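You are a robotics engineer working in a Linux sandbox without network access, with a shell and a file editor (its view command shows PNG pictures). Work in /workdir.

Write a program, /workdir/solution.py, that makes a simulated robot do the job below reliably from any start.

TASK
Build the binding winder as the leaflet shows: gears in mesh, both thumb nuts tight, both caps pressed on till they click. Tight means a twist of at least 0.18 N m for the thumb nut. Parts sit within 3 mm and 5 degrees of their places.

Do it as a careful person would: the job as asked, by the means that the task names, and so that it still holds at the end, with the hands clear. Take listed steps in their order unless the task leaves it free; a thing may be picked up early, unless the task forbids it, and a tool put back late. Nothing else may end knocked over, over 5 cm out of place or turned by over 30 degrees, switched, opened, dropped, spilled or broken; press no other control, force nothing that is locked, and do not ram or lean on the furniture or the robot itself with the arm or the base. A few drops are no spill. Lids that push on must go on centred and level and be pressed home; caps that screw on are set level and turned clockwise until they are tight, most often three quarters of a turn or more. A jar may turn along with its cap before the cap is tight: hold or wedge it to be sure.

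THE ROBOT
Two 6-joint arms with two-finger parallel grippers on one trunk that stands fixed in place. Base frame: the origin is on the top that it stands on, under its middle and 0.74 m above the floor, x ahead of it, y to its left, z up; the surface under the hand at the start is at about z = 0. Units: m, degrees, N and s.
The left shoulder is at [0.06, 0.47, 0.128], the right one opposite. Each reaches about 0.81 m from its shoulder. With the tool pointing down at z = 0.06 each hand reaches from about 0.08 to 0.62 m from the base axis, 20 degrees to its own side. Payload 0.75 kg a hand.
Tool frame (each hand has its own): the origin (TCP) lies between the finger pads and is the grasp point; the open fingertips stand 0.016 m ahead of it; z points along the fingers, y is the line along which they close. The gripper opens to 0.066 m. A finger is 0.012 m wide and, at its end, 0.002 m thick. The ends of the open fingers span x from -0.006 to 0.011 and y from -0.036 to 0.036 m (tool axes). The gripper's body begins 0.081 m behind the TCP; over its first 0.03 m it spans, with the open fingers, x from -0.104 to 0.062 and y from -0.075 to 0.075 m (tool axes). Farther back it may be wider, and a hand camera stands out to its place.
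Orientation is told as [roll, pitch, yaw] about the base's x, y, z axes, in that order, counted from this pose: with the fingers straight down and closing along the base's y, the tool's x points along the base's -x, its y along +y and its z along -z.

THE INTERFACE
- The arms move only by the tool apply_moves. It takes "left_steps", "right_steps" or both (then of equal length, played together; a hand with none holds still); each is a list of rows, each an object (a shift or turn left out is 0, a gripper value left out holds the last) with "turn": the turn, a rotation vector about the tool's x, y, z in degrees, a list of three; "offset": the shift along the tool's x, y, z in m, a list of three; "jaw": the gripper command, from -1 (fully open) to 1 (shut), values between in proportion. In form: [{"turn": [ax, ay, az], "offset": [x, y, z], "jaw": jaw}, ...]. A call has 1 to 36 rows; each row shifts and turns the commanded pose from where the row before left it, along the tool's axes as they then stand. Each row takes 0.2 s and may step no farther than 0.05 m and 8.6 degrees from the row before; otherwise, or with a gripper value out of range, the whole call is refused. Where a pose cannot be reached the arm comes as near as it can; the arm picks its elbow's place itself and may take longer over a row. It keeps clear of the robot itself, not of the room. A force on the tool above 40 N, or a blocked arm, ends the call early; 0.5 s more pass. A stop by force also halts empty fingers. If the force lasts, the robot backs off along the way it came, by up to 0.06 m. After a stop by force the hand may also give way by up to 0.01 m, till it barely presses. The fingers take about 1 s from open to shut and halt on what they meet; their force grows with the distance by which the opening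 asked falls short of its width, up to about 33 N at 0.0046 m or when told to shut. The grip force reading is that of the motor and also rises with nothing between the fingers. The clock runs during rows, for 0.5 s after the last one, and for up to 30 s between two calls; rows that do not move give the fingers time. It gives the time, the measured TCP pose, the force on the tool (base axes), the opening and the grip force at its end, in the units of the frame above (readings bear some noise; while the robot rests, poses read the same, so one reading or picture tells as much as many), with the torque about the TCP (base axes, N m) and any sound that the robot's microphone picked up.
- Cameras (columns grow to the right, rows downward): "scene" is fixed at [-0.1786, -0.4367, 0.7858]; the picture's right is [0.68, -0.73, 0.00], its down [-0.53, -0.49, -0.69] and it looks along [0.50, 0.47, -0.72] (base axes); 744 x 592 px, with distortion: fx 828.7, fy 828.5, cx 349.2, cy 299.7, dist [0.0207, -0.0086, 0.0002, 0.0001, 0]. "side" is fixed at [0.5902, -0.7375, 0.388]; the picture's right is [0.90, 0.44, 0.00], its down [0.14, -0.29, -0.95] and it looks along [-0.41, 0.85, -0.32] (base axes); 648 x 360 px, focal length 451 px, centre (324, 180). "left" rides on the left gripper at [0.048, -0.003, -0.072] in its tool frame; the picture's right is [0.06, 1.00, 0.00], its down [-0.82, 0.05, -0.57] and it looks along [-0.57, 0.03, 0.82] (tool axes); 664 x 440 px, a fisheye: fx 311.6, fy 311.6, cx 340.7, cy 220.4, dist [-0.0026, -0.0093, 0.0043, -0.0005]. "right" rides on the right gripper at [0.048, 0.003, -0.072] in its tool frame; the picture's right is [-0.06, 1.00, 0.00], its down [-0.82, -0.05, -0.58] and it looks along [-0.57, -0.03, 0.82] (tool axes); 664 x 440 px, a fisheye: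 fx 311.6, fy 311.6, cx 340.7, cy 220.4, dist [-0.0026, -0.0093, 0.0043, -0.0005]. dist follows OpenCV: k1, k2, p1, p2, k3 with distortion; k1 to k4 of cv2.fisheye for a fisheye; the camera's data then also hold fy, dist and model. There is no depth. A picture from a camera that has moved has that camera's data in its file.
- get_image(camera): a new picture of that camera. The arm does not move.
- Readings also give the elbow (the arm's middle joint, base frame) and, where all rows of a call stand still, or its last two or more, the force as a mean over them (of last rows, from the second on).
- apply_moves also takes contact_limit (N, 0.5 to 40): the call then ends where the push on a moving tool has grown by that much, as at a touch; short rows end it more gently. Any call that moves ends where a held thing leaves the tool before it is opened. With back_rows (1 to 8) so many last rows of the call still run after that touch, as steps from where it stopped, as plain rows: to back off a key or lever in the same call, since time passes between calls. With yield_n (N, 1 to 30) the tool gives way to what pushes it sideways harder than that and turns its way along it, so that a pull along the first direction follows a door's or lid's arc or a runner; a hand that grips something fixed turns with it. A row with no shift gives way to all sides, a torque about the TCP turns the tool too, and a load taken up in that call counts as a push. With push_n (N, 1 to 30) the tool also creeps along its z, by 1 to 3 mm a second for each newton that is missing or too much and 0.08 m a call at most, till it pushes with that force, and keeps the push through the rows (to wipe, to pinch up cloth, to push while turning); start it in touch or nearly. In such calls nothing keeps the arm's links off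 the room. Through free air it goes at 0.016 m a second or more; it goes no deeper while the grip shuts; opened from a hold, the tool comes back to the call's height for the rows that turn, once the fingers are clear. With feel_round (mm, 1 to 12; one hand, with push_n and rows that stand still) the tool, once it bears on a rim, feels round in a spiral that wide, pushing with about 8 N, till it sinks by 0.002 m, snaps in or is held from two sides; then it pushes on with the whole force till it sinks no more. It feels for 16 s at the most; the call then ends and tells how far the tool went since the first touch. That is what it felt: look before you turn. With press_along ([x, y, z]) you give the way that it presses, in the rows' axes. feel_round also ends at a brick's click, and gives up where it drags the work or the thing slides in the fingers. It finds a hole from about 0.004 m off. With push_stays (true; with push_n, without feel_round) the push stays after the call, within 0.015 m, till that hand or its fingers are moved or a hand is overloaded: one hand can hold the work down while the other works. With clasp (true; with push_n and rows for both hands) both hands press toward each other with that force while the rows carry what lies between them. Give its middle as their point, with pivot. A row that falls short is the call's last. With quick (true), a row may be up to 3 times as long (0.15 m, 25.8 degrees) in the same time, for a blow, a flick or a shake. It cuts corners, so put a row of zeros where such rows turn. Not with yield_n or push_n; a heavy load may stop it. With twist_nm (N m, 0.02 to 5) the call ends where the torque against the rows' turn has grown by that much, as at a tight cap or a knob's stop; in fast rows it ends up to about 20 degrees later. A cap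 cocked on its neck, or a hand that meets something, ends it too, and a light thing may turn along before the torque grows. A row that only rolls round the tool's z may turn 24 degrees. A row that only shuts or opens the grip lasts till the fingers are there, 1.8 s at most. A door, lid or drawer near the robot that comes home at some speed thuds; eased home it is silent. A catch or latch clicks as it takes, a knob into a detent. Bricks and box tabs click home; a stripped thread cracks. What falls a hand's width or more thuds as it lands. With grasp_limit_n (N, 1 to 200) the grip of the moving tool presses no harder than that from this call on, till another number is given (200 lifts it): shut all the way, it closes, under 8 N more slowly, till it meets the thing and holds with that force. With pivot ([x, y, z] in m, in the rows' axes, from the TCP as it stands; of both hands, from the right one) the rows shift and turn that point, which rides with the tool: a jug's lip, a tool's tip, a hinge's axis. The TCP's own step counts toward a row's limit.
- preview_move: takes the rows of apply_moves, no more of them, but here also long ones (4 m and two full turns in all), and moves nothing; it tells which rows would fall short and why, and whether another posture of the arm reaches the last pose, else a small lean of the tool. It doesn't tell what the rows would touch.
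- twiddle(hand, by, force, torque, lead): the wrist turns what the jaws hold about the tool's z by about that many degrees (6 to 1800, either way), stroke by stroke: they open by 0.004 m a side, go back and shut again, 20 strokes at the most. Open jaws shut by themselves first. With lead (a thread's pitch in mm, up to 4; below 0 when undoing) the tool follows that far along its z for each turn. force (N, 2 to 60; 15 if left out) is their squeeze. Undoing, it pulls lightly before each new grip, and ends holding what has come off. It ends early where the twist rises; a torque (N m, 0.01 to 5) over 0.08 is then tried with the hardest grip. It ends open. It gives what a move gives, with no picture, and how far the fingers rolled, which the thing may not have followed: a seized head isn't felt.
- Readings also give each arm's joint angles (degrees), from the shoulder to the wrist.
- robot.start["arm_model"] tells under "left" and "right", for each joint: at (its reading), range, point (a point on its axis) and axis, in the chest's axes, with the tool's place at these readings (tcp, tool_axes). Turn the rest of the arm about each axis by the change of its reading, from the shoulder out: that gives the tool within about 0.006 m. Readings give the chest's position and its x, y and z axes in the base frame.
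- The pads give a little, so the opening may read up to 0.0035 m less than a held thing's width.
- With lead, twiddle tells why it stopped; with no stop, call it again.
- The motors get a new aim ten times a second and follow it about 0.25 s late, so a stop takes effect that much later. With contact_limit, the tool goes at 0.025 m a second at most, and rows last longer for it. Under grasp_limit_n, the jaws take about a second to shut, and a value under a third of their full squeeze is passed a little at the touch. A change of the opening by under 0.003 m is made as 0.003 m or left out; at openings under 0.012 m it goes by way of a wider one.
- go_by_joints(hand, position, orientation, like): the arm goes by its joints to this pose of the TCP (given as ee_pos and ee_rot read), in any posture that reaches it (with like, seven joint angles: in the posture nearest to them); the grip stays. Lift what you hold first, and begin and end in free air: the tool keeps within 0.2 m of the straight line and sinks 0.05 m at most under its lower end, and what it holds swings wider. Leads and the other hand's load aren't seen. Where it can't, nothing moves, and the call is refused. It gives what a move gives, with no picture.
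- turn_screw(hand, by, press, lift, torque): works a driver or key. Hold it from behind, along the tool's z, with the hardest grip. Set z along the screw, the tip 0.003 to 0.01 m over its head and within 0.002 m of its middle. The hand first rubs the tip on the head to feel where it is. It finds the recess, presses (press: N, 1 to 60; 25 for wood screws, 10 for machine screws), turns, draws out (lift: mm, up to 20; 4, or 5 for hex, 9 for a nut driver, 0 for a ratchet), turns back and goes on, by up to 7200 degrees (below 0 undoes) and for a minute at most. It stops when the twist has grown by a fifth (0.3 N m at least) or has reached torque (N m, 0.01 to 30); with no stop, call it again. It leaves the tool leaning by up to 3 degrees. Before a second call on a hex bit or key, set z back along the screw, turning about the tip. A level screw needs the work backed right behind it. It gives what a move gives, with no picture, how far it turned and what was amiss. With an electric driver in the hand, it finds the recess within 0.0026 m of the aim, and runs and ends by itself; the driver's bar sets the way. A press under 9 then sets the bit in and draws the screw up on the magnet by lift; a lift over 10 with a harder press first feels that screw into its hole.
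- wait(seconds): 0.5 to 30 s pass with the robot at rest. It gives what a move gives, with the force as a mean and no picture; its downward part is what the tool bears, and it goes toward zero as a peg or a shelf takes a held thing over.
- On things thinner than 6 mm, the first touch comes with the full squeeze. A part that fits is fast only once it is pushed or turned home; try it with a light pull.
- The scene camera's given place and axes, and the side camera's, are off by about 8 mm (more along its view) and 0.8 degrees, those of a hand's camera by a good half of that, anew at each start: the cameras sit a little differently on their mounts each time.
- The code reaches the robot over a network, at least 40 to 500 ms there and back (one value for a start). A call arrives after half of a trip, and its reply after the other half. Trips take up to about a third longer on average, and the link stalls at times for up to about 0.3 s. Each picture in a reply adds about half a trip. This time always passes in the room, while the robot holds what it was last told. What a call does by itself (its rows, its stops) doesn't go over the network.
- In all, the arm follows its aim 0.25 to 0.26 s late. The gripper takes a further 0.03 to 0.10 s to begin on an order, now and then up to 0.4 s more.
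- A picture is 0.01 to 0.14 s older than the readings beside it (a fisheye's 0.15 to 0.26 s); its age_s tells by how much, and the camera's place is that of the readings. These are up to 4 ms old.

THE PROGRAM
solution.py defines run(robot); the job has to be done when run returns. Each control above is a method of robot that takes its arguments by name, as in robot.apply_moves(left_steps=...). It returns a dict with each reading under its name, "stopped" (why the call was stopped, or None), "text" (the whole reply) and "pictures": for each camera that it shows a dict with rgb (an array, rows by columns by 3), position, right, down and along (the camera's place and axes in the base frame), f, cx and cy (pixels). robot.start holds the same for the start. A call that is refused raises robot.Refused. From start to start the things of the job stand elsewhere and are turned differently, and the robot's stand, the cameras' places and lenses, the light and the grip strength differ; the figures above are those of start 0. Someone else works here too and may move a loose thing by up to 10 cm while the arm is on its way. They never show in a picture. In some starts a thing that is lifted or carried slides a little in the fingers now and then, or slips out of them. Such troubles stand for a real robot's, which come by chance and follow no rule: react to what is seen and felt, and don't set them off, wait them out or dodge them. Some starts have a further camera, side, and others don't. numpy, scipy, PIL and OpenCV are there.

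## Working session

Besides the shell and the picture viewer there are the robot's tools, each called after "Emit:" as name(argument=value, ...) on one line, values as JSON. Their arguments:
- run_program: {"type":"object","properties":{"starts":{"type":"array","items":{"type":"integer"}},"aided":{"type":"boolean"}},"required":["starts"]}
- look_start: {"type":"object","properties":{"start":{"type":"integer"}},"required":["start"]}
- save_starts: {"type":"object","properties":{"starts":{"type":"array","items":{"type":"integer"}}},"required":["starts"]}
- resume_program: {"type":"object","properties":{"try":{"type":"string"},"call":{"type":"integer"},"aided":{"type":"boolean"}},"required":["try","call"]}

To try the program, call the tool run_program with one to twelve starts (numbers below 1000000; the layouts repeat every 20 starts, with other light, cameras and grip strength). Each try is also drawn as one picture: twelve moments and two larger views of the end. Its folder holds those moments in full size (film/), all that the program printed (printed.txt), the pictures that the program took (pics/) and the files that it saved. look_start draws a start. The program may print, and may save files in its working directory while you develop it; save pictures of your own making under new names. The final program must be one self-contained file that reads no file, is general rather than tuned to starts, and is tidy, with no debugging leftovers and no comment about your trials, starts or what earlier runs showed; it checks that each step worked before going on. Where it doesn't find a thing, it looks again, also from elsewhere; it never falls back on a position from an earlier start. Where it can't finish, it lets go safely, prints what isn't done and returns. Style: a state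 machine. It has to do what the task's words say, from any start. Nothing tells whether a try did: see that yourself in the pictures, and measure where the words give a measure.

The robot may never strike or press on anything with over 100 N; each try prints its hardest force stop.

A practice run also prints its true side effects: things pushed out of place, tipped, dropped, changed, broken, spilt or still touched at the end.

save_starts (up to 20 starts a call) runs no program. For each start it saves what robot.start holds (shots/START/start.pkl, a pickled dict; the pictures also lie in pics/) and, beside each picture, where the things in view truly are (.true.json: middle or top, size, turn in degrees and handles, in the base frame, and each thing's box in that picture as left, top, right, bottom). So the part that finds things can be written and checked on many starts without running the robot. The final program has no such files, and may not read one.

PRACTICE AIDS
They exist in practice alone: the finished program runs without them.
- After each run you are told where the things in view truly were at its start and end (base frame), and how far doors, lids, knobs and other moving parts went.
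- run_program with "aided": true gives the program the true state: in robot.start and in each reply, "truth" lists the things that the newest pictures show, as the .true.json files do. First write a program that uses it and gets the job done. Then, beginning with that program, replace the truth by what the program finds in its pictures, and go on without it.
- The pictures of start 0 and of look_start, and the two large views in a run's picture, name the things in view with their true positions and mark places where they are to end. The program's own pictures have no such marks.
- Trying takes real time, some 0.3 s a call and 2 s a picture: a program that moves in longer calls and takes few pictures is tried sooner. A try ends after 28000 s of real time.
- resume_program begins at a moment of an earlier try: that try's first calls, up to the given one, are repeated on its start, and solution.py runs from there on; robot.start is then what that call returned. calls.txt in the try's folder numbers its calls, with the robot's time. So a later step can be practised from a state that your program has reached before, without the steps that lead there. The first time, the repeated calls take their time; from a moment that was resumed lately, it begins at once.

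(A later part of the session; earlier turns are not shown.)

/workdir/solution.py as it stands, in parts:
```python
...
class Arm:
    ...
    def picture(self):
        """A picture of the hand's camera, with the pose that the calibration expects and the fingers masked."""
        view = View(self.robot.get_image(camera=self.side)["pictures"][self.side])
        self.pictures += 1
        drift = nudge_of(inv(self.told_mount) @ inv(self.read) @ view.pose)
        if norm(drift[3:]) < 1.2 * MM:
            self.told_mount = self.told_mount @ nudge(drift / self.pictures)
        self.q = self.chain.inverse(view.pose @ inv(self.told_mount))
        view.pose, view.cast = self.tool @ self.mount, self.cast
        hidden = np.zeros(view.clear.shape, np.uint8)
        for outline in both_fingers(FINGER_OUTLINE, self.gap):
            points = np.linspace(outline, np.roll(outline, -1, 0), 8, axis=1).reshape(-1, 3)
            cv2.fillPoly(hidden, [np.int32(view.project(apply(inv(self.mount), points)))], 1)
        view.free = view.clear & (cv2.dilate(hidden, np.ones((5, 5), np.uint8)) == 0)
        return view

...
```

Emit:
run_program(starts=[96,97,98,99,100,101,102,103,104,105,106,110])

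```text
start 96: the program ran to its end; ended at 1110 s after 591 calls; force stops 0; side effects: none; picture: runs/030_start96/film.png
truly, at the start (base frame, m): large gear middle [0.204, -0.062, 0.038], turned -87.0 degrees; small gear middle [0.207, 0.272, 0.043], turned -18.0 degrees; middle gear middle [0.253, 0.37, 0.023], turned -166.0 degrees; bridge plate middle [0.445, 0.05, 0.028], turned -90.0 degrees; crank middle [0.47, -0.297, 0.032], turned -117.0 degrees; binding reel middle [0.5, 0.328, 0.024], turned -121.0 degrees; thumb nut middle [0.377, 0.029, 0.02], turned -176.0 degrees; thumb nut middle [0.391, -0.042, 0.02], turned -44.0 degrees; crank cap middle [0.482, -0.164, 0.019], turned -16.0 degrees; reel cap middle [0.34, 0.234, 0.019], turned -149.0 degrees; winder base middle [0.305, 0.05, 0.041], turned -90.0 degrees; grey project board middle [0.35, 0.05, 0.012], turned -90.0 degrees; winder leaflet middle [0.623, 0.026, 0.133], turned -90.0 degrees; turned star flag middle [0.395, -0.394, 0.001], its own corners [[0.422, -0.432, 0.001], [0.421, -0.356, 0.001], [0.322, -0.394, 0.0], [0.322, -0.394, 0.0]], 100% lying open; turned holly flag middle [0.267, -0.396, 0.001], its own corners [[0.291, -0.435, 0.001], [0.294, -0.36, 0.001], [0.194, -0.393, 0.0], [0.194, -0.393, 0.0]], 100% lying open; turned deer flag middle [0.394, -0.505, 0.001], its own corners [[0.42, -0.543, 0.001], [0.42, -0.467, 0.001], [0.32, -0.505, 0.001], [0.32, -0.505, 0.001]], 100% lying open
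truly, at the end (base frame, m): large gear middle [0.305, -0.002, 0.056], turned -91.0 degrees; small gear middle [0.304, 0.102, 0.061], turned -28.0 degrees; middle gear middle [0.304, 0.059, 0.041], turned 158.0 degrees; bridge plate middle [0.304, 0.05, 0.056], turned -90.0 degrees; crank middle [0.305, -0.023, 0.081], turned -90.0 degrees; binding reel middle [0.304, 0.101, 0.073], turned -118.0 degrees; thumb nut middle [0.303, 0.175, 0.068], turned 124.0 degrees; thumb nut middle [0.305, -0.075, 0.068], turned -76.0 degrees; crank cap middle [0.305, -0.002, 0.082], turned -1.0 degrees; reel cap middle [0.304, 0.102, 0.092], turned -178.0 degrees; turned star flag middle [0.395, -0.394, 0.001], its own corners [[0.422, -0.432, 0.001], [0.421, -0.356, 0.001], [0.322, -0.394, 0.0], [0.322, -0.394, 0.0]], 100% lying open; turned holly flag middle [0.267, -0.396, 0.001], its own corners [[0.291, -0.435, 0.001], [0.294, -0.36, 0.001], [0.194, -0.393, 0.0], [0.194, -0.393, 0.0]], 100% lying open; turned deer flag middle [0.394, -0.505, 0.001], its own corners [[0.42, -0.543, 0.001], [0.42, -0.467, 0.001], [0.32, -0.505, 0.001], [0.32, -0.505, 0.001]], 100% lying open; turned forest flag middle [0.259, -0.521, 0.001], its own corners [[0.272, -0.564, 0.001], [0.296, -0.493, 0.001], [0.189, -0.499, 0.0], [0.189, -0.499, 0.0]], 100% lying open; grey project board middle [0.35, 0.05, 0.012], turned -90.0 degrees; winder base middle [0.304, 0.05, 0.041], turned -90.0 degrees
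mount: the bridge plate does not go down
The winder is built.

start 97: the program ran to its end; ended at 1006 s after 564 calls; force stops 0; side effects: none; picture: runs/030_start97/film.png
truly, at the start (base frame, m): large gear middle [0.175, -0.125, 0.035], turned 33.0 degrees; small gear middle [0.21, 0.237, 0.043], turned 162.0 degrees; middle gear middle [0.226, 0.361, 0.023], turned -13.0 degrees; bridge plate middle [0.445, 0.05, 0.028], turned -90.0 degrees; crank middle [0.346, -0.21, 0.032], turned 7.0 degrees; binding reel middle [0.36, 0.389, 0.024], turned -1.0 degrees; thumb nut middle [0.35, 0.255, 0.02], turned -90.0 degrees; thumb nut middle [0.4, -0.161, 0.02], turned -81.0 degrees; crank cap middle [0.473, -0.119, 0.019], turned -17.0 degrees; reel cap middle [0.434, 0.236, 0.019], turned 36.0 degrees; winder base middle [0.305, 0.05, 0.041], turned -90.0 degrees; grey project board middle [0.35, 0.05, 0.012], turned -90.0 degrees; winder leaflet middle [0.625, 0.05, 0.133], turned -90.0 degrees; turned holly flag middle [0.267, -0.396, 0.001], its own corners [[0.291, -0.435, 0.001], [0.294, -0.36, 0.001], [0.193, -0.393, 0.0], [0.193, -0.393, 0.0]], 100% lying open; turned star flag middle [0.395, -0.394, 0.001], its own corners [[0.422, -0.432, 0.001], [0.42, -0.356, 0.001], [0.322, -0.394, 0.0], [0.322, -0.394, 0.0]], 100% lying open
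truly, at the end (base frame, m): large gear middle [0.305, -0.003, 0.056], turned 1.0 degrees; small gear middle [0.305, 0.101, 0.061], turned 150.0 degrees; middle gear middle [0.305, 0.058, 0.041], turned -46.0 degrees; bridge plate middle [0.305, 0.048, 0.056], turned -90.0 degrees; crank middle [0.306, -0.023, 0.081], turned -89.0 degrees; binding reel middle [0.305, 0.101, 0.073], turned -30.0 degrees; thumb nut middle [0.305, 0.174, 0.068], turned -142.0 degrees; thumb nut middle [0.305, -0.076, 0.068], turned -108.0 degrees; crank cap middle [0.305, -0.003, 0.082], turned -4.0 degrees; reel cap middle [0.305, 0.101, 0.092], turned 6.0 degrees; turned star flag middle [0.395, -0.394, 0.001], its own corners [[0.422, -0.432, 0.001], [0.42, -0.356, 0.001], [0.322, -0.394, 0.0], [0.322, -0.394, 0.0]], 100% lying open; turned holly flag middle [0.267, -0.396, 0.001], its own corners [[0.291, -0.435, 0.001], [0.294, -0.36, 0.001], [0.193, -0.393, 0.0], [0.193, -0.393, 0.0]], 100% lying open; turned deer flag middle [0.394, -0.505, 0.001], its own corners [[0.42, -0.543, 0.001], [0.42, -0.467, 0.001], [0.32, -0.505, 0.001], [0.32, -0.505, 0.001]], 100% lying open; turned forest flag middle [0.259, -0.521, 0.001], its own corners [[0.272, -0.565, 0.001], [0.295, -0.493, 0.001], [0.189, -0.5, 0.0], [0.189, -0.5, 0.0]], 100% lying open; winder base middle [0.305, 0.049, 0.041], turned -90.0 degrees; grey project board middle [0.35, 0.05, 0.012], turned -90.0 degrees
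mount: the left hand was stopped: stopped in row 7 (left hand): the held thing left the tool; the commanded pose is now the measured one
The winder is built.

start 98: the program ran to its end; ended at 900 s after 489 calls; force stops 0; side effects: none; picture: runs/030_start98/film.png
truly, at the start (base frame, m): large gear middle [0.15, 0.013, 0.026], turned -170.0 degrees; small gear middle [0.205, 0.225, 0.043], turned 41.0 degrees; middle gear middle [0.199, 0.356, 0.023], turned -23.0 degrees; bridge plate middle [0.445, 0.05, 0.028], turned -90.0 degrees; crank middle [0.312, -0.303, 0.032], turned -29.0 degrees; binding reel middle [0.424, 0.338, 0.024], turned -20.0 degrees; thumb nut middle [0.32, 0.26, 0.02], turned 149.0 degrees; thumb nut middle [0.358, -0.156, 0.02], turned -90.0 degrees; crank cap middle [0.471, -0.15, 0.019], turned 130.0 degrees; reel cap middle [0.381, 0.034, 0.019], turned 99.0 degrees; winder base middle [0.305, 0.05, 0.041], turned -90.0 degrees; grey project board middle [0.35, 0.05, 0.012], turned -90.0 degrees; winder leaflet middle [0.63, 0.012, 0.133], turned -89.0 degrees; turned star flag middle [0.395, -0.394, 0.001], its own corners [[0.422, -0.432, 0.001], [0.42, -0.356, 0.001], [0.322, -0.394, 0.0], [0.322, -0.394, 0.0]], 100% lying open; turned holly flag middle [0.267, -0.396, 0.001], its own corners [[0.291, -0.435, 0.001], [0.294, -0.36, 0.001], [0.193, -0.393, 0.0], [0.193, -0.393, 0.0]], 100% lying open
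truly, at the end (base frame, m): large gear middle [0.304, -0.002, 0.056], turned -89.0 degrees; small gear middle [0.304, 0.102, 0.061], turned 30.0 degrees; middle gear middle [0.304, 0.059, 0.041], turned -45.0 degrees; bridge plate middle [0.305, 0.05, 0.056], turned -90.0 degrees; crank middle [0.305, -0.023, 0.081], turned -89.0 degrees; binding reel middle [0.305, 0.102, 0.073], turned -60.0 degrees; thumb nut middle [0.304, 0.175, 0.068], turned 131.0 degrees; thumb nut middle [0.305, -0.075, 0.068], turned -90.0 degrees; crank cap middle [0.304, -0.002, 0.082], turned 160.0 degrees; reel cap middle [0.304, 0.102, 0.092], turned 73.0 degrees; turned star flag middle [0.395, -0.394, 0.001], its own corners [[0.422, -0.432, 0.001], [0.42, -0.356, 0.001], [0.322, -0.394, 0.0], [0.322, -0.394, 0.0]], 100% lying open; turned holly flag middle [0.267, -0.396, 0.001], its own corners [[0.291, -0.435, 0.001], [0.294, -0.36, 0.001], [0.193, -0.393, 0.0], [0.193, -0.393, 0.0]], 100% lying open; turned deer flag middle [0.394, -0.505, 0.001], its own corners [[0.42, -0.543, 0.001], [0.42, -0.467, 0.001], [0.32, -0.505, 0.001], [0.32, -0.505, 0.001]], 100% lying open; turned forest flag middle [0.259, -0.521, 0.001], its own corners [[0.272, -0.565, 0.001], [0.295, -0.493, 0.001], [0.189, -0.5, 0.0], [0.189, -0.5, 0.0]], 100% lying open; grey project board middle [0.35, 0.05, 0.012], turned -90.0 degrees; winder base middle [0.304, 0.05, 0.041], turned -90.0 degrees
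The winder is built.

start 99: the program ran to its end; ended at 1204 s after 625 calls; force stops 0; side effects: none; picture: runs/030_start99/film.png
truly, at the start (base frame, m): large gear middle [0.281, -0.24, 0.038], turned 150.0 degrees; small gear middle [0.309, 0.379, 0.043], turned 97.0 degrees; middle gear middle [0.156, 0.286, 0.011], turned 89.0 degrees; bridge plate middle [0.445, 0.05, 0.028], turned -90.0 degrees; crank middle [0.42, -0.279, 0.032], turned -127.0 degrees; binding reel middle [0.463, 0.369, 0.024], turned -167.0 degrees; thumb nut middle [0.443, 0.229, 0.02], turned -71.0 degrees; thumb nut middle [0.382, 0.028, 0.02], turned -149.0 degrees; crank cap middle [0.394, -0.077, 0.019], turned -75.0 degrees; reel cap middle [0.389, 0.19, 0.019], turned -23.0 degrees; winder base middle [0.305, 0.05, 0.041], turned -90.0 degrees; grey project board middle [0.35, 0.05, 0.012], turned -90.0 degrees; winder leaflet middle [0.625, 0.05, 0.133], turned -90.0 degrees; turned holly flag middle [0.267, -0.396, 0.001], its own corners [[0.291, -0.435, 0.001], [0.294, -0.36, 0.001], [0.193, -0.393, 0.0], [0.193, -0.393, 0.0]], 100% lying open; turned star flag middle [0.395, -0.394, 0.001], its own corners [[0.422, -0.432, 0.001], [0.42, -0.356, 0.001], [0.322, -0.394, 0.0], [0.322, -0.394, 0.0]], 100% lying open; turned deer flag middle [0.394, -0.505, 0.001], its own corners [[0.42, -0.543, 0.001], [0.42, -0.467, 0.001], [0.32, -0.505, 0.001], [0.32, -0.505, 0.001]], 100% lying open
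truly, at the end (base frame, m): large gear middle [0.304, -0.001, 0.056], turned -179.0 degrees; small gear middle [0.303, 0.102, 0.061], turned 62.0 degrees; middle gear middle [0.304, 0.059, 0.041], turned 90.0 degrees; bridge plate middle [0.304, 0.051, 0.056], turned -89.0 degrees; crank middle [0.305, -0.022, 0.081], turned -89.0 degrees; binding reel middle [0.303, 0.102, 0.073], turned 152.0 degrees; thumb nut middle [0.302, 0.176, 0.068], turned -104.0 degrees; thumb nut middle [0.305, -0.074, 0.068], turned 137.0 degrees; crank cap middle [0.304, -0.001, 0.082], turned -74.0 degrees; reel cap middle [0.303, 0.102, 0.092], turned -36.0 degrees; turned star flag middle [0.395, -0.394, 0.001], its own corners [[0.422, -0.432, 0.001], [0.42, -0.356, 0.001], [0.322, -0.394, 0.0], [0.322, -0.394, 0.0]], 100% lying open; turned holly flag middle [0.267, -0.396, 0.001], its own corners [[0.291, -0.435, 0.001], [0.294, -0.36, 0.001], [0.193, -0.393, 0.0], [0.193, -0.393, 0.0]], 100% lying open; turned deer flag middle [0.394, -0.505, 0.001], its own corners [[0.42, -0.543, 0.001], [0.42, -0.467, 0.001], [0.32, -0.505, 0.001], [0.32, -0.505, 0.001]], 100% lying open; turned forest flag middle [0.259, -0.521, 0.001], its own corners [[0.272, -0.565, 0.001], [0.295, -0.493, 0.001], [0.189, -0.5, 0.0], [0.189, -0.5, 0.0]], 100% lying open; winder base middle [0.303, 0.051, 0.041], turned -89.0 degrees; grey project board middle [0.35, 0.05, 0.012], turned -90.0 degrees
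mount: the right hand was stopped: stopped in row 27 (right hand): the held thing left the tool; the commanded pose is now the measured one
mount: the bridge plate does not go down
The winder is built.

start 100: the program ran to its end; ended at 1086 s after 559 calls; force stops 0; side effects: none; picture: runs/030_start100/film.png
truly, at the start (base frame, m): large gear middle [0.214, -0.177, 0.038], turned 16.0 degrees; small gear middle [0.15, -0.028, 0.031], turned -98.0 degrees; middle gear middle [0.181, 0.042, 0.02], turned 102.0 degrees; bridge plate middle [0.445, 0.05, 0.028], turned -90.0 degrees; crank middle [0.36, -0.305, 0.032], turned -117.0 degrees; binding reel middle [0.367, 0.302, 0.024], turned -153.0 degrees; thumb nut middle [0.499, 0.248, 0.02], turned 1.0 degrees; thumb nut middle [0.358, -0.137, 0.02], turned 152.0 degrees; crank cap middle [0.461, -0.119, 0.019], turned 110.0 degrees; reel cap middle [0.371, 0.231, 0.019], turned -102.0 degrees; winder base middle [0.305, 0.05, 0.041], turned -90.0 degrees; grey project board middle [0.35, 0.05, 0.012], turned -90.0 degrees; turned star flag middle [0.395, -0.394, 0.001], its own corners [[0.422, -0.432, 0.001], [0.42, -0.356, 0.001], [0.322, -0.394, 0.0], [0.322, -0.394, 0.0]], 100% lying open; turned holly flag middle [0.267, -0.396, 0.001], its own corners [[0.291, -0.435, 0.001], [0.294, -0.36, 0.001], [0.193, -0.393, 0.0], [0.193, -0.393, 0.0]], 100% lying open; turned deer flag middle [0.394, -0.505, 0.001], its own corners [[0.42, -0.543, 0.001], [0.42, -0.467, 0.001], [0.32, -0.505, 0.001], [0.32, -0.505, 0.001]], 100% lying open; winder leaflet middle [0.629, 0.033, 0.133], turned -91.0 degrees
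truly, at the end (base frame, m): large gear middle [0.305, -0.002, 0.056], turned 0.0 degrees; small gear middle [0.306, 0.101, 0.061], turned -119.0 degrees; middle gear middle [0.306, 0.058, 0.041], turned 22.0 degrees; bridge plate middle [0.305, 0.049, 0.056], turned -90.0 degrees; crank middle [0.305, -0.023, 0.081], turned -90.0 degrees; binding reel middle [0.305, 0.101, 0.073], turned 151.0 degrees; thumb nut middle [0.306, 0.175, 0.068], turned -23.0 degrees; thumb nut middle [0.305, -0.075, 0.068], turned 131.0 degrees; crank cap middle [0.305, -0.002, 0.082], turned 124.0 degrees; reel cap middle [0.306, 0.101, 0.092], turned -132.0 degrees; turned star flag middle [0.395, -0.394, 0.001], its own corners [[0.422, -0.432, 0.001], [0.42, -0.356, 0.001], [0.322, -0.394, 0.0], [0.322, -0.394, 0.0]], 100% lying open; turned holly flag middle [0.267, -0.396, 0.001], its own corners [[0.291, -0.435, 0.001], [0.294, -0.36, 0.001], [0.193, -0.393, 0.0], [0.193, -0.393, 0.0]], 100% lying open; turned deer flag middle [0.394, -0.505, 0.001], its own corners [[0.42, -0.543, 0.001], [0.42, -0.467, 0.001], [0.32, -0.505, 0.001], [0.32, -0.505, 0.001]], 100% lying open; turned forest flag middle [0.259, -0.521, 0.001], its own corners [[0.272, -0.565, 0.001], [0.295, -0.493, 0.001], [0.189, -0.5, 0.0], [0.189, -0.5, 0.0]], 100% lying open; winder base middle [0.306, 0.05, 0.041], turned -90.0 degrees; grey project board middle [0.35, 0.05, 0.012], turned -90.0 degrees
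fasten: something is in the way of the left hand
The winder is built.

start 101: the program ran to its end; ended at 1047 s after 580 calls; force stops 0; side effects: none; picture: runs/030_start101/film.png
truly, at the start (base frame, m): large gear middle [0.265, -0.195, 0.038], turned -168.0 degrees; small gear middle [0.23, 0.463, 0.043], turned -40.0 degrees; middle gear middle [0.21, 0.29, 0.023], turned 154.0 degrees; bridge plate middle [0.445, 0.1, 0.028], turned -90.0 degrees; crank middle [0.37, -0.262, 0.032], turned 158.0 degrees; binding reel middle [0.417, 0.385, 0.024], turned -105.0 degrees; thumb nut middle [0.456, 0.272, 0.02], turned -88.0 degrees; thumb nut middle [0.438, -0.113, 0.02], turned 44.0 degrees; crank cap middle [0.495, -0.039, 0.019], turned -56.0 degrees; reel cap middle [0.392, 0.238, 0.019], turned 102.0 degrees; winder base middle [0.305, 0.1, 0.041], turned -90.0 degrees; grey project board middle [0.35, 0.1, 0.012], turned -90.0 degrees; winder leaflet middle [0.625, 0.1, 0.133], turned -90.0 degrees; turned holly flag middle [0.267, -0.346, 0.001], its own corners [[0.291, -0.385, 0.001], [0.294, -0.31, 0.001], [0.193, -0.343, 0.0], [0.193, -0.343, 0.0]], 100% lying open; turned star flag middle [0.395, -0.344, 0.001], its own corners [[0.422, -0.382, 0.001], [0.42, -0.306, 0.001], [0.322, -0.344, 0.0], [0.322, -0.344, 0.0]], 100% lying open
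truly, at the end (base frame, m): large gear middle [0.305, 0.048, 0.056], turned -179.0 degrees; small gear middle [0.305, 0.152, 0.061], turned -89.0 degrees; middle gear middle [0.305, 0.109, 0.041], turned 157.0 degrees; bridge plate middle [0.305, 0.101, 0.056], turned -90.0 degrees; crank middle [0.305, 0.028, 0.081], turned -90.0 degrees; binding reel middle [0.305, 0.151, 0.073], turned -179.0 degrees; thumb nut middle [0.305, 0.225, 0.068], turned -134.0 degrees; thumb nut middle [0.305, -0.025, 0.068], turned 25.0 degrees; crank cap middle [0.305, 0.048, 0.082], turned -41.0 degrees; reel cap middle [0.305, 0.152, 0.092], turned 90.0 degrees; turned star flag middle [0.395, -0.344, 0.001], its own corners [[0.422, -0.382, 0.001], [0.42, -0.306, 0.001], [0.322, -0.344, 0.0], [0.322, -0.344, 0.0]], 100% lying open; turned deer flag middle [0.394, -0.455, 0.001], its own corners [[0.42, -0.493, 0.001], [0.42, -0.417, 0.001], [0.32, -0.455, 0.001], [0.32, -0.455, 0.001]], 100% lying open; turned holly flag middle [0.267, -0.346, 0.001], its own corners [[0.291, -0.385, 0.001], [0.294, -0.31, 0.001], [0.193, -0.343, 0.0], [0.193, -0.343, 0.0]], 100% lying open; turned forest flag middle [0.259, -0.471, 0.001], its own corners [[0.272, -0.515, 0.001], [0.295, -0.443, 0.001], [0.189, -0.45, 0.0], [0.189, -0.45, 0.0]], 100% lying open; winder base middle [0.305, 0.1, 0.041], turned -90.0 degrees; grey project board middle [0.35, 0.1, 0.012], turned -90.0 degrees
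The winder is built.

start 102: the program ran to its end; ended at 1155 s after 546 calls; force stops 0; side effects: none; picture: runs/030_start102/film.png
truly, at the start (base frame, m): large gear middle [0.278, -0.224, 0.038], turned -80.0 degrees; small gear middle [0.21, 0.418, 0.043], turned 127.0 degrees; middle gear middle [0.171, 0.327, 0.018], turned 175.0 degrees; bridge plate middle [0.445, 0.05, 0.028], turned -90.0 degrees; crank middle [0.379, -0.31, 0.032], turned -146.0 degrees; binding reel middle [0.346, 0.314, 0.024], turned 21.0 degrees; thumb nut middle [0.396, 0.183, 0.02], turned 164.0 degrees; thumb nut middle [0.405, -0.145, 0.02], turned 167.0 degrees; crank cap middle [0.497, -0.136, 0.019], turned 1.0 degrees; reel cap middle [0.467, 0.264, 0.019], turned -105.0 degrees; winder base middle [0.305, 0.05, 0.041], turned -90.0 degrees; grey project board middle [0.35, 0.05, 0.012], turned -90.0 degrees; winder leaflet middle [0.625, 0.05, 0.133], turned -90.0 degrees; turned holly flag middle [0.267, -0.396, 0.001], its own corners [[0.291, -0.435, 0.001], [0.294, -0.36, 0.001], [0.194, -0.393, 0.0], [0.194, -0.393, 0.0]], 100% lying open; turned star flag middle [0.395, -0.394, 0.001], its own corners [[0.422, -0.432, 0.001], [0.421, -0.356, 0.001], [0.322, -0.394, 0.0], [0.322, -0.394, 0.0]], 100% lying open; turned deer flag middle [0.394, -0.505, 0.001], its own corners [[0.42, -0.543, 0.001], [0.42, -0.467, 0.001], [0.32, -0.505, 0.001], [0.32, -0.505, 0.001]], 100% lying open
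truly, at the end (base frame, m): large gear middle [0.305, -0.002, 0.056], turned -90.0 degrees; small gear middle [0.306, 0.101, 0.061], turned 91.0 degrees; middle gear middle [0.305, 0.058, 0.041], turned -135.0 degrees; bridge plate middle [0.305, 0.05, 0.056], turned -90.0 degrees; crank middle [0.304, -0.023, 0.081], turned -91.0 degrees; binding reel middle [0.306, 0.1, 0.073], turned 1.0 degrees; thumb nut middle [0.306, 0.175, 0.068], turned 133.0 degrees; thumb nut middle [0.305, -0.075, 0.068], turned 167.0 degrees; crank cap middle [0.305, -0.002, 0.082], turned 15.0 degrees; reel cap middle [0.306, 0.101, 0.092], turned -135.0 degrees; turned star flag middle [0.395, -0.394, 0.001], its own corners [[0.422, -0.432, 0.001], [0.421, -0.356, 0.001], [0.322, -0.394, 0.0], [0.322, -0.394, 0.0]], 100% lying open; turned holly flag middle [0.267, -0.396, 0.001], its own corners [[0.291, -0.435, 0.001], [0.294, -0.36, 0.001], [0.194, -0.393, 0.0], [0.194, -0.393, 0.0]], 100% lying open; turned deer flag middle [0.394, -0.505, 0.001], its own corners [[0.42, -0.543, 0.001], [0.42, -0.467, 0.001], [0.32, -0.505, 0.001], [0.32, -0.505, 0.001]], 100% lying open; turned forest flag middle [0.259, -0.521, 0.001], its own corners [[0.272, -0.564, 0.001], [0.296, -0.493, 0.001], [0.189, -0.499, 0.0], [0.189, -0.499, 0.0]], 100% lying open; winder base middle [0.305, 0.05, 0.041], turned -90.0 degrees; grey project board middle [0.35, 0.05, 0.012], turned -90.0 degrees
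The winder is built.

start 103: the program ran to its end; ended at 1183 s after 543 calls; force stops 0; side effects: none; picture: runs/030_start103/film.png
truly, at the start (base frame, m): large gear middle [0.193, -0.187, 0.038], turned 3.0 degrees; small gear middle [0.292, 0.338, 0.043], turned -115.0 degrees; middle gear middle [0.192, 0.119, 0.023], turned 151.0 degrees; bridge plate middle [0.445, 0.05, 0.028], turned -90.0 degrees; crank middle [0.523, -0.225, 0.029], turned -172.0 degrees; binding reel middle [0.41, 0.407, 0.024], turned 32.0 degrees; thumb nut middle [0.375, 0.241, 0.02], turned -16.0 degrees; thumb nut middle [0.377, 0.007, 0.02], turned -95.0 degrees; crank cap middle [0.39, -0.141, 0.019], turned -122.0 degrees; reel cap middle [0.331, 0.234, 0.019], turned -178.0 degrees; winder base middle [0.305, 0.05, 0.041], turned -90.0 degrees; grey project board middle [0.35, 0.05, 0.012], turned -90.0 degrees; turned holly flag middle [0.267, -0.396, 0.001], its own corners [[0.291, -0.435, 0.001], [0.294, -0.36, 0.001], [0.193, -0.393, 0.0], [0.193, -0.393, 0.0]], 100% lying open; turned star flag middle [0.395, -0.394, 0.001], its own corners [[0.422, -0.432, 0.001], [0.42, -0.356, 0.001], [0.322, -0.394, 0.0], [0.322, -0.394, 0.0]], 100% lying open; winder leaflet middle [0.625, 0.05, 0.133], turned -90.0 degrees; turned deer flag middle [0.394, -0.505, 0.001], its own corners [[0.42, -0.543, 0.001], [0.42, -0.467, 0.001], [0.32, -0.505, 0.001], [0.32, -0.505, 0.001]], 100% lying open
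truly, at the end (base frame, m): large gear middle [0.304, -0.002, 0.056], turned 1.0 degrees; small gear middle [0.304, 0.101, 0.061], turned -151.0 degrees; middle gear middle [0.303, 0.058, 0.041], turned 157.0 degrees; bridge plate middle [0.303, 0.051, 0.056], turned -90.0 degrees; crank middle [0.305, -0.023, 0.081], turned -89.0 degrees; binding reel middle [0.303, 0.1, 0.073], turned 29.0 degrees; thumb nut middle [0.303, 0.175, 0.068], turned -72.0 degrees; thumb nut middle [0.304, -0.075, 0.068], turned -81.0 degrees; crank cap middle [0.304, -0.002, 0.082], turned -106.0 degrees; reel cap middle [0.304, 0.101, 0.092], turned 176.0 degrees; turned star flag middle [0.395, -0.394, 0.001], its own corners [[0.422, -0.432, 0.001], [0.42, -0.356, 0.001], [0.322, -0.394, 0.0], [0.322, -0.394, 0.0]], 100% lying open; turned holly flag middle [0.267, -0.396, 0.001], its own corners [[0.291, -0.435, 0.001], [0.294, -0.36, 0.001], [0.193, -0.393, 0.0], [0.193, -0.393, 0.0]], 100% lying open; turned deer flag middle [0.394, -0.505, 0.001], its own corners [[0.42, -0.543, 0.001], [0.42, -0.467, 0.001], [0.32, -0.505, 0.001], [0.32, -0.505, 0.001]], 100% lying open; turned forest flag middle [0.259, -0.521, 0.001], its own corners [[0.272, -0.565, 0.001], [0.295, -0.493, 0.001], [0.189, -0.5, 0.0], [0.189, -0.5, 0.0]], 100% lying open; winder base middle [0.304, 0.05, 0.041], turned -90.0 degrees; grey project board middle [0.35, 0.05, 0.012], turned -90.0 degrees
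pick: the reel cap is not where it was
The winder is built.

start 104: the program ran to its end; ended at 1128 s after 519 calls; force stops 0; side effects: none; picture: runs/030_start104/film.png
truly, at the start (base frame, m): large gear middle [0.175, -0.065, 0.035], turned -80.0 degrees; small gear middle [0.292, 0.45, 0.037], turned 20.0 degrees; middle gear middle [0.206, 0.407, 0.023], turned -91.0 degrees; bridge plate middle [0.445, 0.05, 0.028], turned -90.0 degrees; crank middle [0.374, -0.29, 0.032], turned -5.0 degrees; binding reel middle [0.42, 0.345, 0.024], turned -26.0 degrees; thumb nut middle [0.373, 0.231, 0.02], turned 144.0 degrees; thumb nut middle [0.381, 0.055, 0.02], turned -48.0 degrees; crank cap middle [0.442, -0.115, 0.019], turned 17.0 degrees; reel cap middle [0.456, 0.233, 0.019], turned 153.0 degrees; winder base middle [0.305, 0.05, 0.041], turned -90.0 degrees; grey project board middle [0.35, 0.05, 0.012], turned -90.0 degrees; winder leaflet middle [0.623, 0.056, 0.133], turned -90.0 degrees; turned star flag middle [0.395, -0.394, 0.001], its own corners [[0.422, -0.432, 0.001], [0.421, -0.356, 0.001], [0.322, -0.394, 0.0], [0.322, -0.394, 0.0]], 100% lying open; turned holly flag middle [0.267, -0.396, 0.001], its own corners [[0.291, -0.435, 0.001], [0.294, -0.36, 0.001], [0.194, -0.393, 0.0], [0.194, -0.393, 0.0]], 100% lying open
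truly, at the end (base frame, m): large gear middle [0.304, -0.002, 0.056], turned 179.0 degrees; small gear middle [0.304, 0.101, 0.061], turned -59.0 degrees; middle gear middle [0.304, 0.059, 0.041], turned -135.0 degrees; bridge plate middle [0.304, 0.05, 0.056], turned -90.0 degrees; crank middle [0.304, -0.023, 0.081], turned -90.0 degrees; binding reel middle [0.305, 0.101, 0.073], turned -59.0 degrees; thumb nut middle [0.304, 0.175, 0.068], turned 109.0 degrees; thumb nut middle [0.304, -0.075, 0.068], turned -153.0 degrees; crank cap middle [0.304, -0.002, 0.082], turned 31.0 degrees; reel cap middle [0.304, 0.101, 0.092], turned 123.0 degrees; turned star flag middle [0.395, -0.394, 0.001], its own corners [[0.422, -0.432, 0.001], [0.421, -0.356, 0.001], [0.322, -0.394, 0.0], [0.322, -0.394, 0.0]], 100% lying open; turned holly flag middle [0.267, -0.396, 0.001], its own corners [[0.291, -0.435, 0.001], [0.294, -0.36, 0.001], [0.194, -0.393, 0.0], [0.194, -0.393, 0.0]], 100% lying open; turned deer flag middle [0.394, -0.505, 0.001], its own corners [[0.42, -0.543, 0.001], [0.42, -0.467, 0.001], [0.32, -0.505, 0.001], [0.32, -0.505, 0.001]], 100% lying open; turned forest flag middle [0.259, -0.521, 0.001], its own corners [[0.272, -0.564, 0.001], [0.296, -0.493, 0.001], [0.189, -0.499, 0.0], [0.189, -0.499, 0.0]], 100% lying open; winder base middle [0.304, 0.05, 0.041], turned -90.0 degrees; grey project board middle [0.35, 0.05, 0.012], turned -90.0 degrees
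The winder is built.

start 105: the program ran to its end; ended at 1109 s after 637 calls; force stops 0; side effects: none; picture: runs/030_start105/film.png
truly, at the start (base frame, m): large gear middle [0.167, -0.115, 0.034], turned 6.0 degrees; small gear middle [0.158, 0.185, 0.031], turned -145.0 degrees; middle gear middle [0.164, 0.028, 0.017], turned -124.0 degrees; bridge plate middle [0.445, 0.05, 0.028], turned -90.0 degrees; crank middle [0.385, -0.242, 0.032], turned 139.0 degrees; binding reel middle [0.461, 0.399, 0.024], turned -159.0 degrees; thumb nut middle [0.368, 0.247, 0.02], turned 78.0 degrees; thumb nut middle [0.438, -0.134, 0.02], turned 50.0 degrees; crank cap middle [0.391, -0.15, 0.019], turned -123.0 degrees; reel cap middle [0.444, 0.251, 0.019], turned 7.0 degrees; winder base middle [0.305, 0.05, 0.041], turned -90.0 degrees; grey project board middle [0.35, 0.05, 0.012], turned -90.0 degrees; turned star flag middle [0.395, -0.394, 0.001], its own corners [[0.422, -0.432, 0.001], [0.42, -0.356, 0.001], [0.322, -0.394, 0.0], [0.322, -0.394, 0.0]], 100% lying open; turned holly flag middle [0.267, -0.396, 0.001], its own corners [[0.291, -0.435, 0.001], [0.294, -0.36, 0.001], [0.193, -0.393, 0.0], [0.193, -0.393, 0.0]], 100% lying open; winder leaflet middle [0.631, 0.053, 0.133], turned -90.0 degrees; turned deer flag middle [0.394, -0.505, 0.001], its own corners [[0.42, -0.543, 0.001], [0.42, -0.467, 0.001], [0.32, -0.505, 0.001], [0.32, -0.505, 0.001]], 100% lying open
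truly, at the end (base frame, m): large gear middle [0.305, -0.002, 0.056], turned 1.0 degrees; small gear middle [0.305, 0.101, 0.061], turned -121.0 degrees; middle gear middle [0.305, 0.058, 0.041], turned 157.0 degrees; bridge plate middle [0.305, 0.05, 0.056], turned -90.0 degrees; crank middle [0.305, -0.023, 0.081], turned -90.0 degrees; binding reel middle [0.305, 0.102, 0.073], turned 150.0 degrees; thumb nut middle [0.305, 0.175, 0.068], turned 29.0 degrees; thumb nut middle [0.305, -0.075, 0.068], turned 38.0 degrees; crank cap middle [0.305, -0.002, 0.082], turned -109.0 degrees; reel cap middle [0.305, 0.101, 0.092], turned -8.0 degrees; turned star flag middle [0.395, -0.394, 0.001], its own corners [[0.422, -0.432, 0.001], [0.42, -0.356, 0.001], [0.322, -0.394, 0.0], [0.322, -0.394, 0.0]], 100% lying open; turned holly flag middle [0.267, -0.396, 0.001], its own corners [[0.291, -0.435, 0.001], [0.294, -0.36, 0.001], [0.193, -0.393, 0.0], [0.193, -0.393, 0.0]], 100% lying open; turned deer flag middle [0.394, -0.505, 0.001], its own corners [[0.42, -0.543, 0.001], [0.42, -0.467, 0.001], [0.32, -0.505, 0.001], [0.32, -0.505, 0.001]], 100% lying open; turned forest flag middle [0.259, -0.521, 0.001], its own corners [[0.272, -0.565, 0.001], [0.295, -0.493, 0.001], [0.189, -0.5, 0.0], [0.189, -0.5, 0.0]], 100% lying open; winder base middle [0.305, 0.05, 0.041], turned -90.0 degrees; grey project board middle [0.35, 0.05, 0.012], turned -90.0 degrees
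pick: the reel is not where it was
The winder is built.

start 106: the program ran to its end; ended at 963 s after 545 calls; force stops 0; side effects: none; picture: runs/030_start106/film.png
truly, at the start (base frame, m): large gear middle [0.158, -0.085, 0.033], turned 108.0 degrees; small gear middle [0.302, 0.386, 0.043], turned 117.0 degrees; middle gear middle [0.151, 0.142, 0.011], turned -105.0 degrees; bridge plate middle [0.445, 0.05, 0.028], turned -90.0 degrees; crank middle [0.412, -0.197, 0.032], turned -143.0 degrees; binding reel middle [0.406, 0.282, 0.024], turned 115.0 degrees; thumb nut middle [0.322, 0.226, 0.02], turned 0.0 degrees; thumb nut middle [0.39, -0.125, 0.02], turned -155.0 degrees; crank cap middle [0.384, -0.068, 0.019], turned 62.0 degrees; reel cap middle [0.39, 0.071, 0.019], turned -109.0 degrees; winder base middle [0.305, 0.05, 0.041], turned -90.0 degrees; grey project board middle [0.35, 0.05, 0.012], turned -90.0 degrees; winder leaflet middle [0.627, 0.032, 0.133], turned -89.0 degrees; turned star flag middle [0.395, -0.394, 0.001], its own corners [[0.422, -0.432, 0.001], [0.421, -0.356, 0.001], [0.322, -0.394, 0.0], [0.322, -0.394, 0.0]], 100% lying open; turned holly flag middle [0.267, -0.396, 0.001], its own corners [[0.291, -0.435, 0.001], [0.294, -0.36, 0.001], [0.194, -0.393, 0.0], [0.194, -0.393, 0.0]], 100% lying open
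truly, at the end (base frame, m): large gear middle [0.305, -0.002, 0.056], turned 0.0 degrees; small gear middle [0.304, 0.101, 0.061], turned 85.0 degrees; middle gear middle [0.304, 0.059, 0.041], turned -88.0 degrees; bridge plate middle [0.305, 0.05, 0.056], turned -90.0 degrees; crank middle [0.305, -0.023, 0.081], turned -90.0 degrees; binding reel middle [0.305, 0.101, 0.073], turned 85.0 degrees; thumb nut middle [0.304, 0.175, 0.068], turned -15.0 degrees; thumb nut middle [0.304, -0.075, 0.068], turned -155.0 degrees; crank cap middle [0.305, -0.002, 0.082], turned 92.0 degrees; reel cap middle [0.304, 0.101, 0.092], turned -106.0 degrees; turned star flag middle [0.395, -0.394, 0.001], its own corners [[0.422, -0.432, 0.001], [0.421, -0.356, 0.001], [0.322, -0.394, 0.0], [0.322, -0.394, 0.0]], 100% lying open; turned holly flag middle [0.267, -0.396, 0.001], its own corners [[0.291, -0.435, 0.001], [0.294, -0.36, 0.001], [0.194, -0.393, 0.0], [0.194, -0.393, 0.0]], 100% lying open; turned deer flag middle [0.394, -0.505, 0.001], its own corners [[0.42, -0.543, 0.001], [0.42, -0.467, 0.001], [0.32, -0.505, 0.001], [0.32, -0.505, 0.001]], 100% lying open; turned forest flag middle [0.259, -0.521, 0.001], its own corners [[0.272, -0.564, 0.001], [0.296, -0.493, 0.001], [0.189, -0.499, 0.0], [0.189, -0.499, 0.0]], 100% lying open; winder base middle [0.304, 0.05, 0.041], turned -90.0 degrees; grey project board middle [0.35, 0.05, 0.012], turned -90.0 degrees
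The winder is built.

start 110: the program ran to its end; ended at 1130 s after 575 calls; force stops 0; side effects: none; picture: runs/030_start110/film.png
truly, at the start (base frame, m): large gear middle [0.158, 0.079, 0.033], turned -8.0 degrees; small gear middle [0.222, -0.045, 0.043], turned -165.0 degrees; middle gear middle [0.275, 0.299, 0.023], turned 73.0 degrees; bridge plate middle [0.445, 0.1, 0.028], turned -90.0 degrees; crank middle [0.404, -0.26, 0.032], turned -1.0 degrees; binding reel middle [0.432, 0.358, 0.024], turned 101.0 degrees; thumb nut middle [0.336, 0.324, 0.02], turned -17.0 degrees; thumb nut middle [0.381, -0.026, 0.02], turned 0.0 degrees; crank cap middle [0.499, -0.021, 0.019], turned 155.0 degrees; reel cap middle [0.455, 0.273, 0.019], turned -171.0 degrees; winder base middle [0.305, 0.1, 0.041], turned -90.0 degrees; grey project board middle [0.35, 0.1, 0.012], turned -90.0 degrees; winder leaflet middle [0.628, 0.111, 0.133], turned -89.0 degrees; turned star flag middle [0.395, -0.344, 0.001], its own corners [[0.422, -0.382, 0.001], [0.421, -0.306, 0.001], [0.322, -0.344, 0.0], [0.322, -0.344, 0.0]], 100% lying open; turned holly flag middle [0.267, -0.346, 0.001], its own corners [[0.291, -0.385, 0.001], [0.294, -0.31, 0.001], [0.193, -0.343, 0.0], [0.193, -0.343, 0.0]], 100% lying open
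truly, at the end (base frame, m): large gear middle [0.305, 0.048, 0.056], turned -90.0 degrees; small gear middle [0.305, 0.151, 0.061], turned -152.0 degrees; middle gear middle [0.305, 0.109, 0.041], turned 45.0 degrees; bridge plate middle [0.305, 0.101, 0.056], turned -90.0 degrees; crank middle [0.305, 0.027, 0.081], turned -90.0 degrees; binding reel middle [0.306, 0.151, 0.073], turned 28.0 degrees; thumb nut middle [0.305, 0.225, 0.068], turned -67.0 degrees; thumb nut middle [0.305, -0.025, 0.068], turned -1.0 degrees; crank cap middle [0.305, 0.048, 0.082], turned 170.0 degrees; reel cap middle [0.305, 0.151, 0.092], turned 159.0 degrees; turned star flag middle [0.395, -0.344, 0.001], its own corners [[0.422, -0.382, 0.001], [0.421, -0.306, 0.001], [0.322, -0.344, 0.0], [0.322, -0.344, 0.0]], 100% lying open; turned deer flag middle [0.394, -0.455, 0.001], its own corners [[0.42, -0.493, 0.001], [0.42, -0.417, 0.001], [0.32, -0.455, 0.001], [0.32, -0.455, 0.001]], 100% lying open; turned holly flag middle [0.267, -0.346, 0.001], its own corners [[0.291, -0.385, 0.001], [0.294, -0.31, 0.001], [0.193, -0.343, 0.0], [0.193, -0.343, 0.0]], 100% lying open; turned forest flag middle [0.259, -0.471, 0.001], its own corners [[0.272, -0.514, 0.001], [0.296, -0.443, 0.001], [0.189, -0.449, 0.0], [0.189, -0.449, 0.0]], 100% lying open; grey project board middle [0.35, 0.1, 0.012], turned -90.0 degrees; winder base middle [0.305, 0.1, 0.041], turned -90.0 degrees
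mount: the left hand was stopped: stopped in row 8 (left hand): the held thing left the tool; the commanded pose is now the measured one
The winder is built.
```

```bash
cd /workdir; md5sum solution.py runs/030_start96/solution.py; ls runs/030_start96/film | tail -4; python3 - <<'E'
import cv2,numpy as np,glob
ims=[]
for k in (96,97,98,99,100,101,102,103,104,105,106,110):
    f=sorted(glob.glob(f'runs/030_start{k}/film/*'))
    im=cv2.imread([x for x in f if 'end' not in x][-1]);h,w=im.shape[:2]
    c=cv2.resize(im[int(h*.36):int(h*.72),int(w*.28):int(w*.66)],(400,300),interpolation=cv2.INTER_CUBIC)
    cv2.putText(c,str(k),(5,25),0,.8,(0,0,255),2);ims.append(c)
cv2.imwrite('o.png',np.vstack([np.hstack(ims[i:i+4]) for i in (0,4,8)]))
rows=[]
for k in (97,99,110,100):
    L=[l.split() for l in open(f'runs/030_start{k}/calls.txt') if l.strip()]
    g=[int(l[0]) for l in L if l[-1]=='get_image'];pics=sorted(glob.glob(f'runs/030_start{k}/pics/*.png'));pics=pics[-len(g):]
    w=[int(l[0]) for l in L if l[-1]=='wait'];print(k,w)
    i=max(j for j,n in enumerate(g) if n<w[0])
    rows.append(np.hstack([cv2.resize(cv2.imread(p),(400,265)) for p in pics[i-1:i+3]]))
cv2.imwrite('o2.png',np.vstack(rows))
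E
```

```text
1a1080eb5e320349974b0a4067df07ff  solution.py
1a1080eb5e320349974b0a4067df07ff  runs/030_start96/solution.py
08_687s.png
09_850s.png
10_996s.png
11_1110s.png
97 [136, 138, 562, 564]
99 [31, 32, 148, 150, 623, 625]
110 [33, 35, 573, 575]
100 [372, 374, 557, 559]
```

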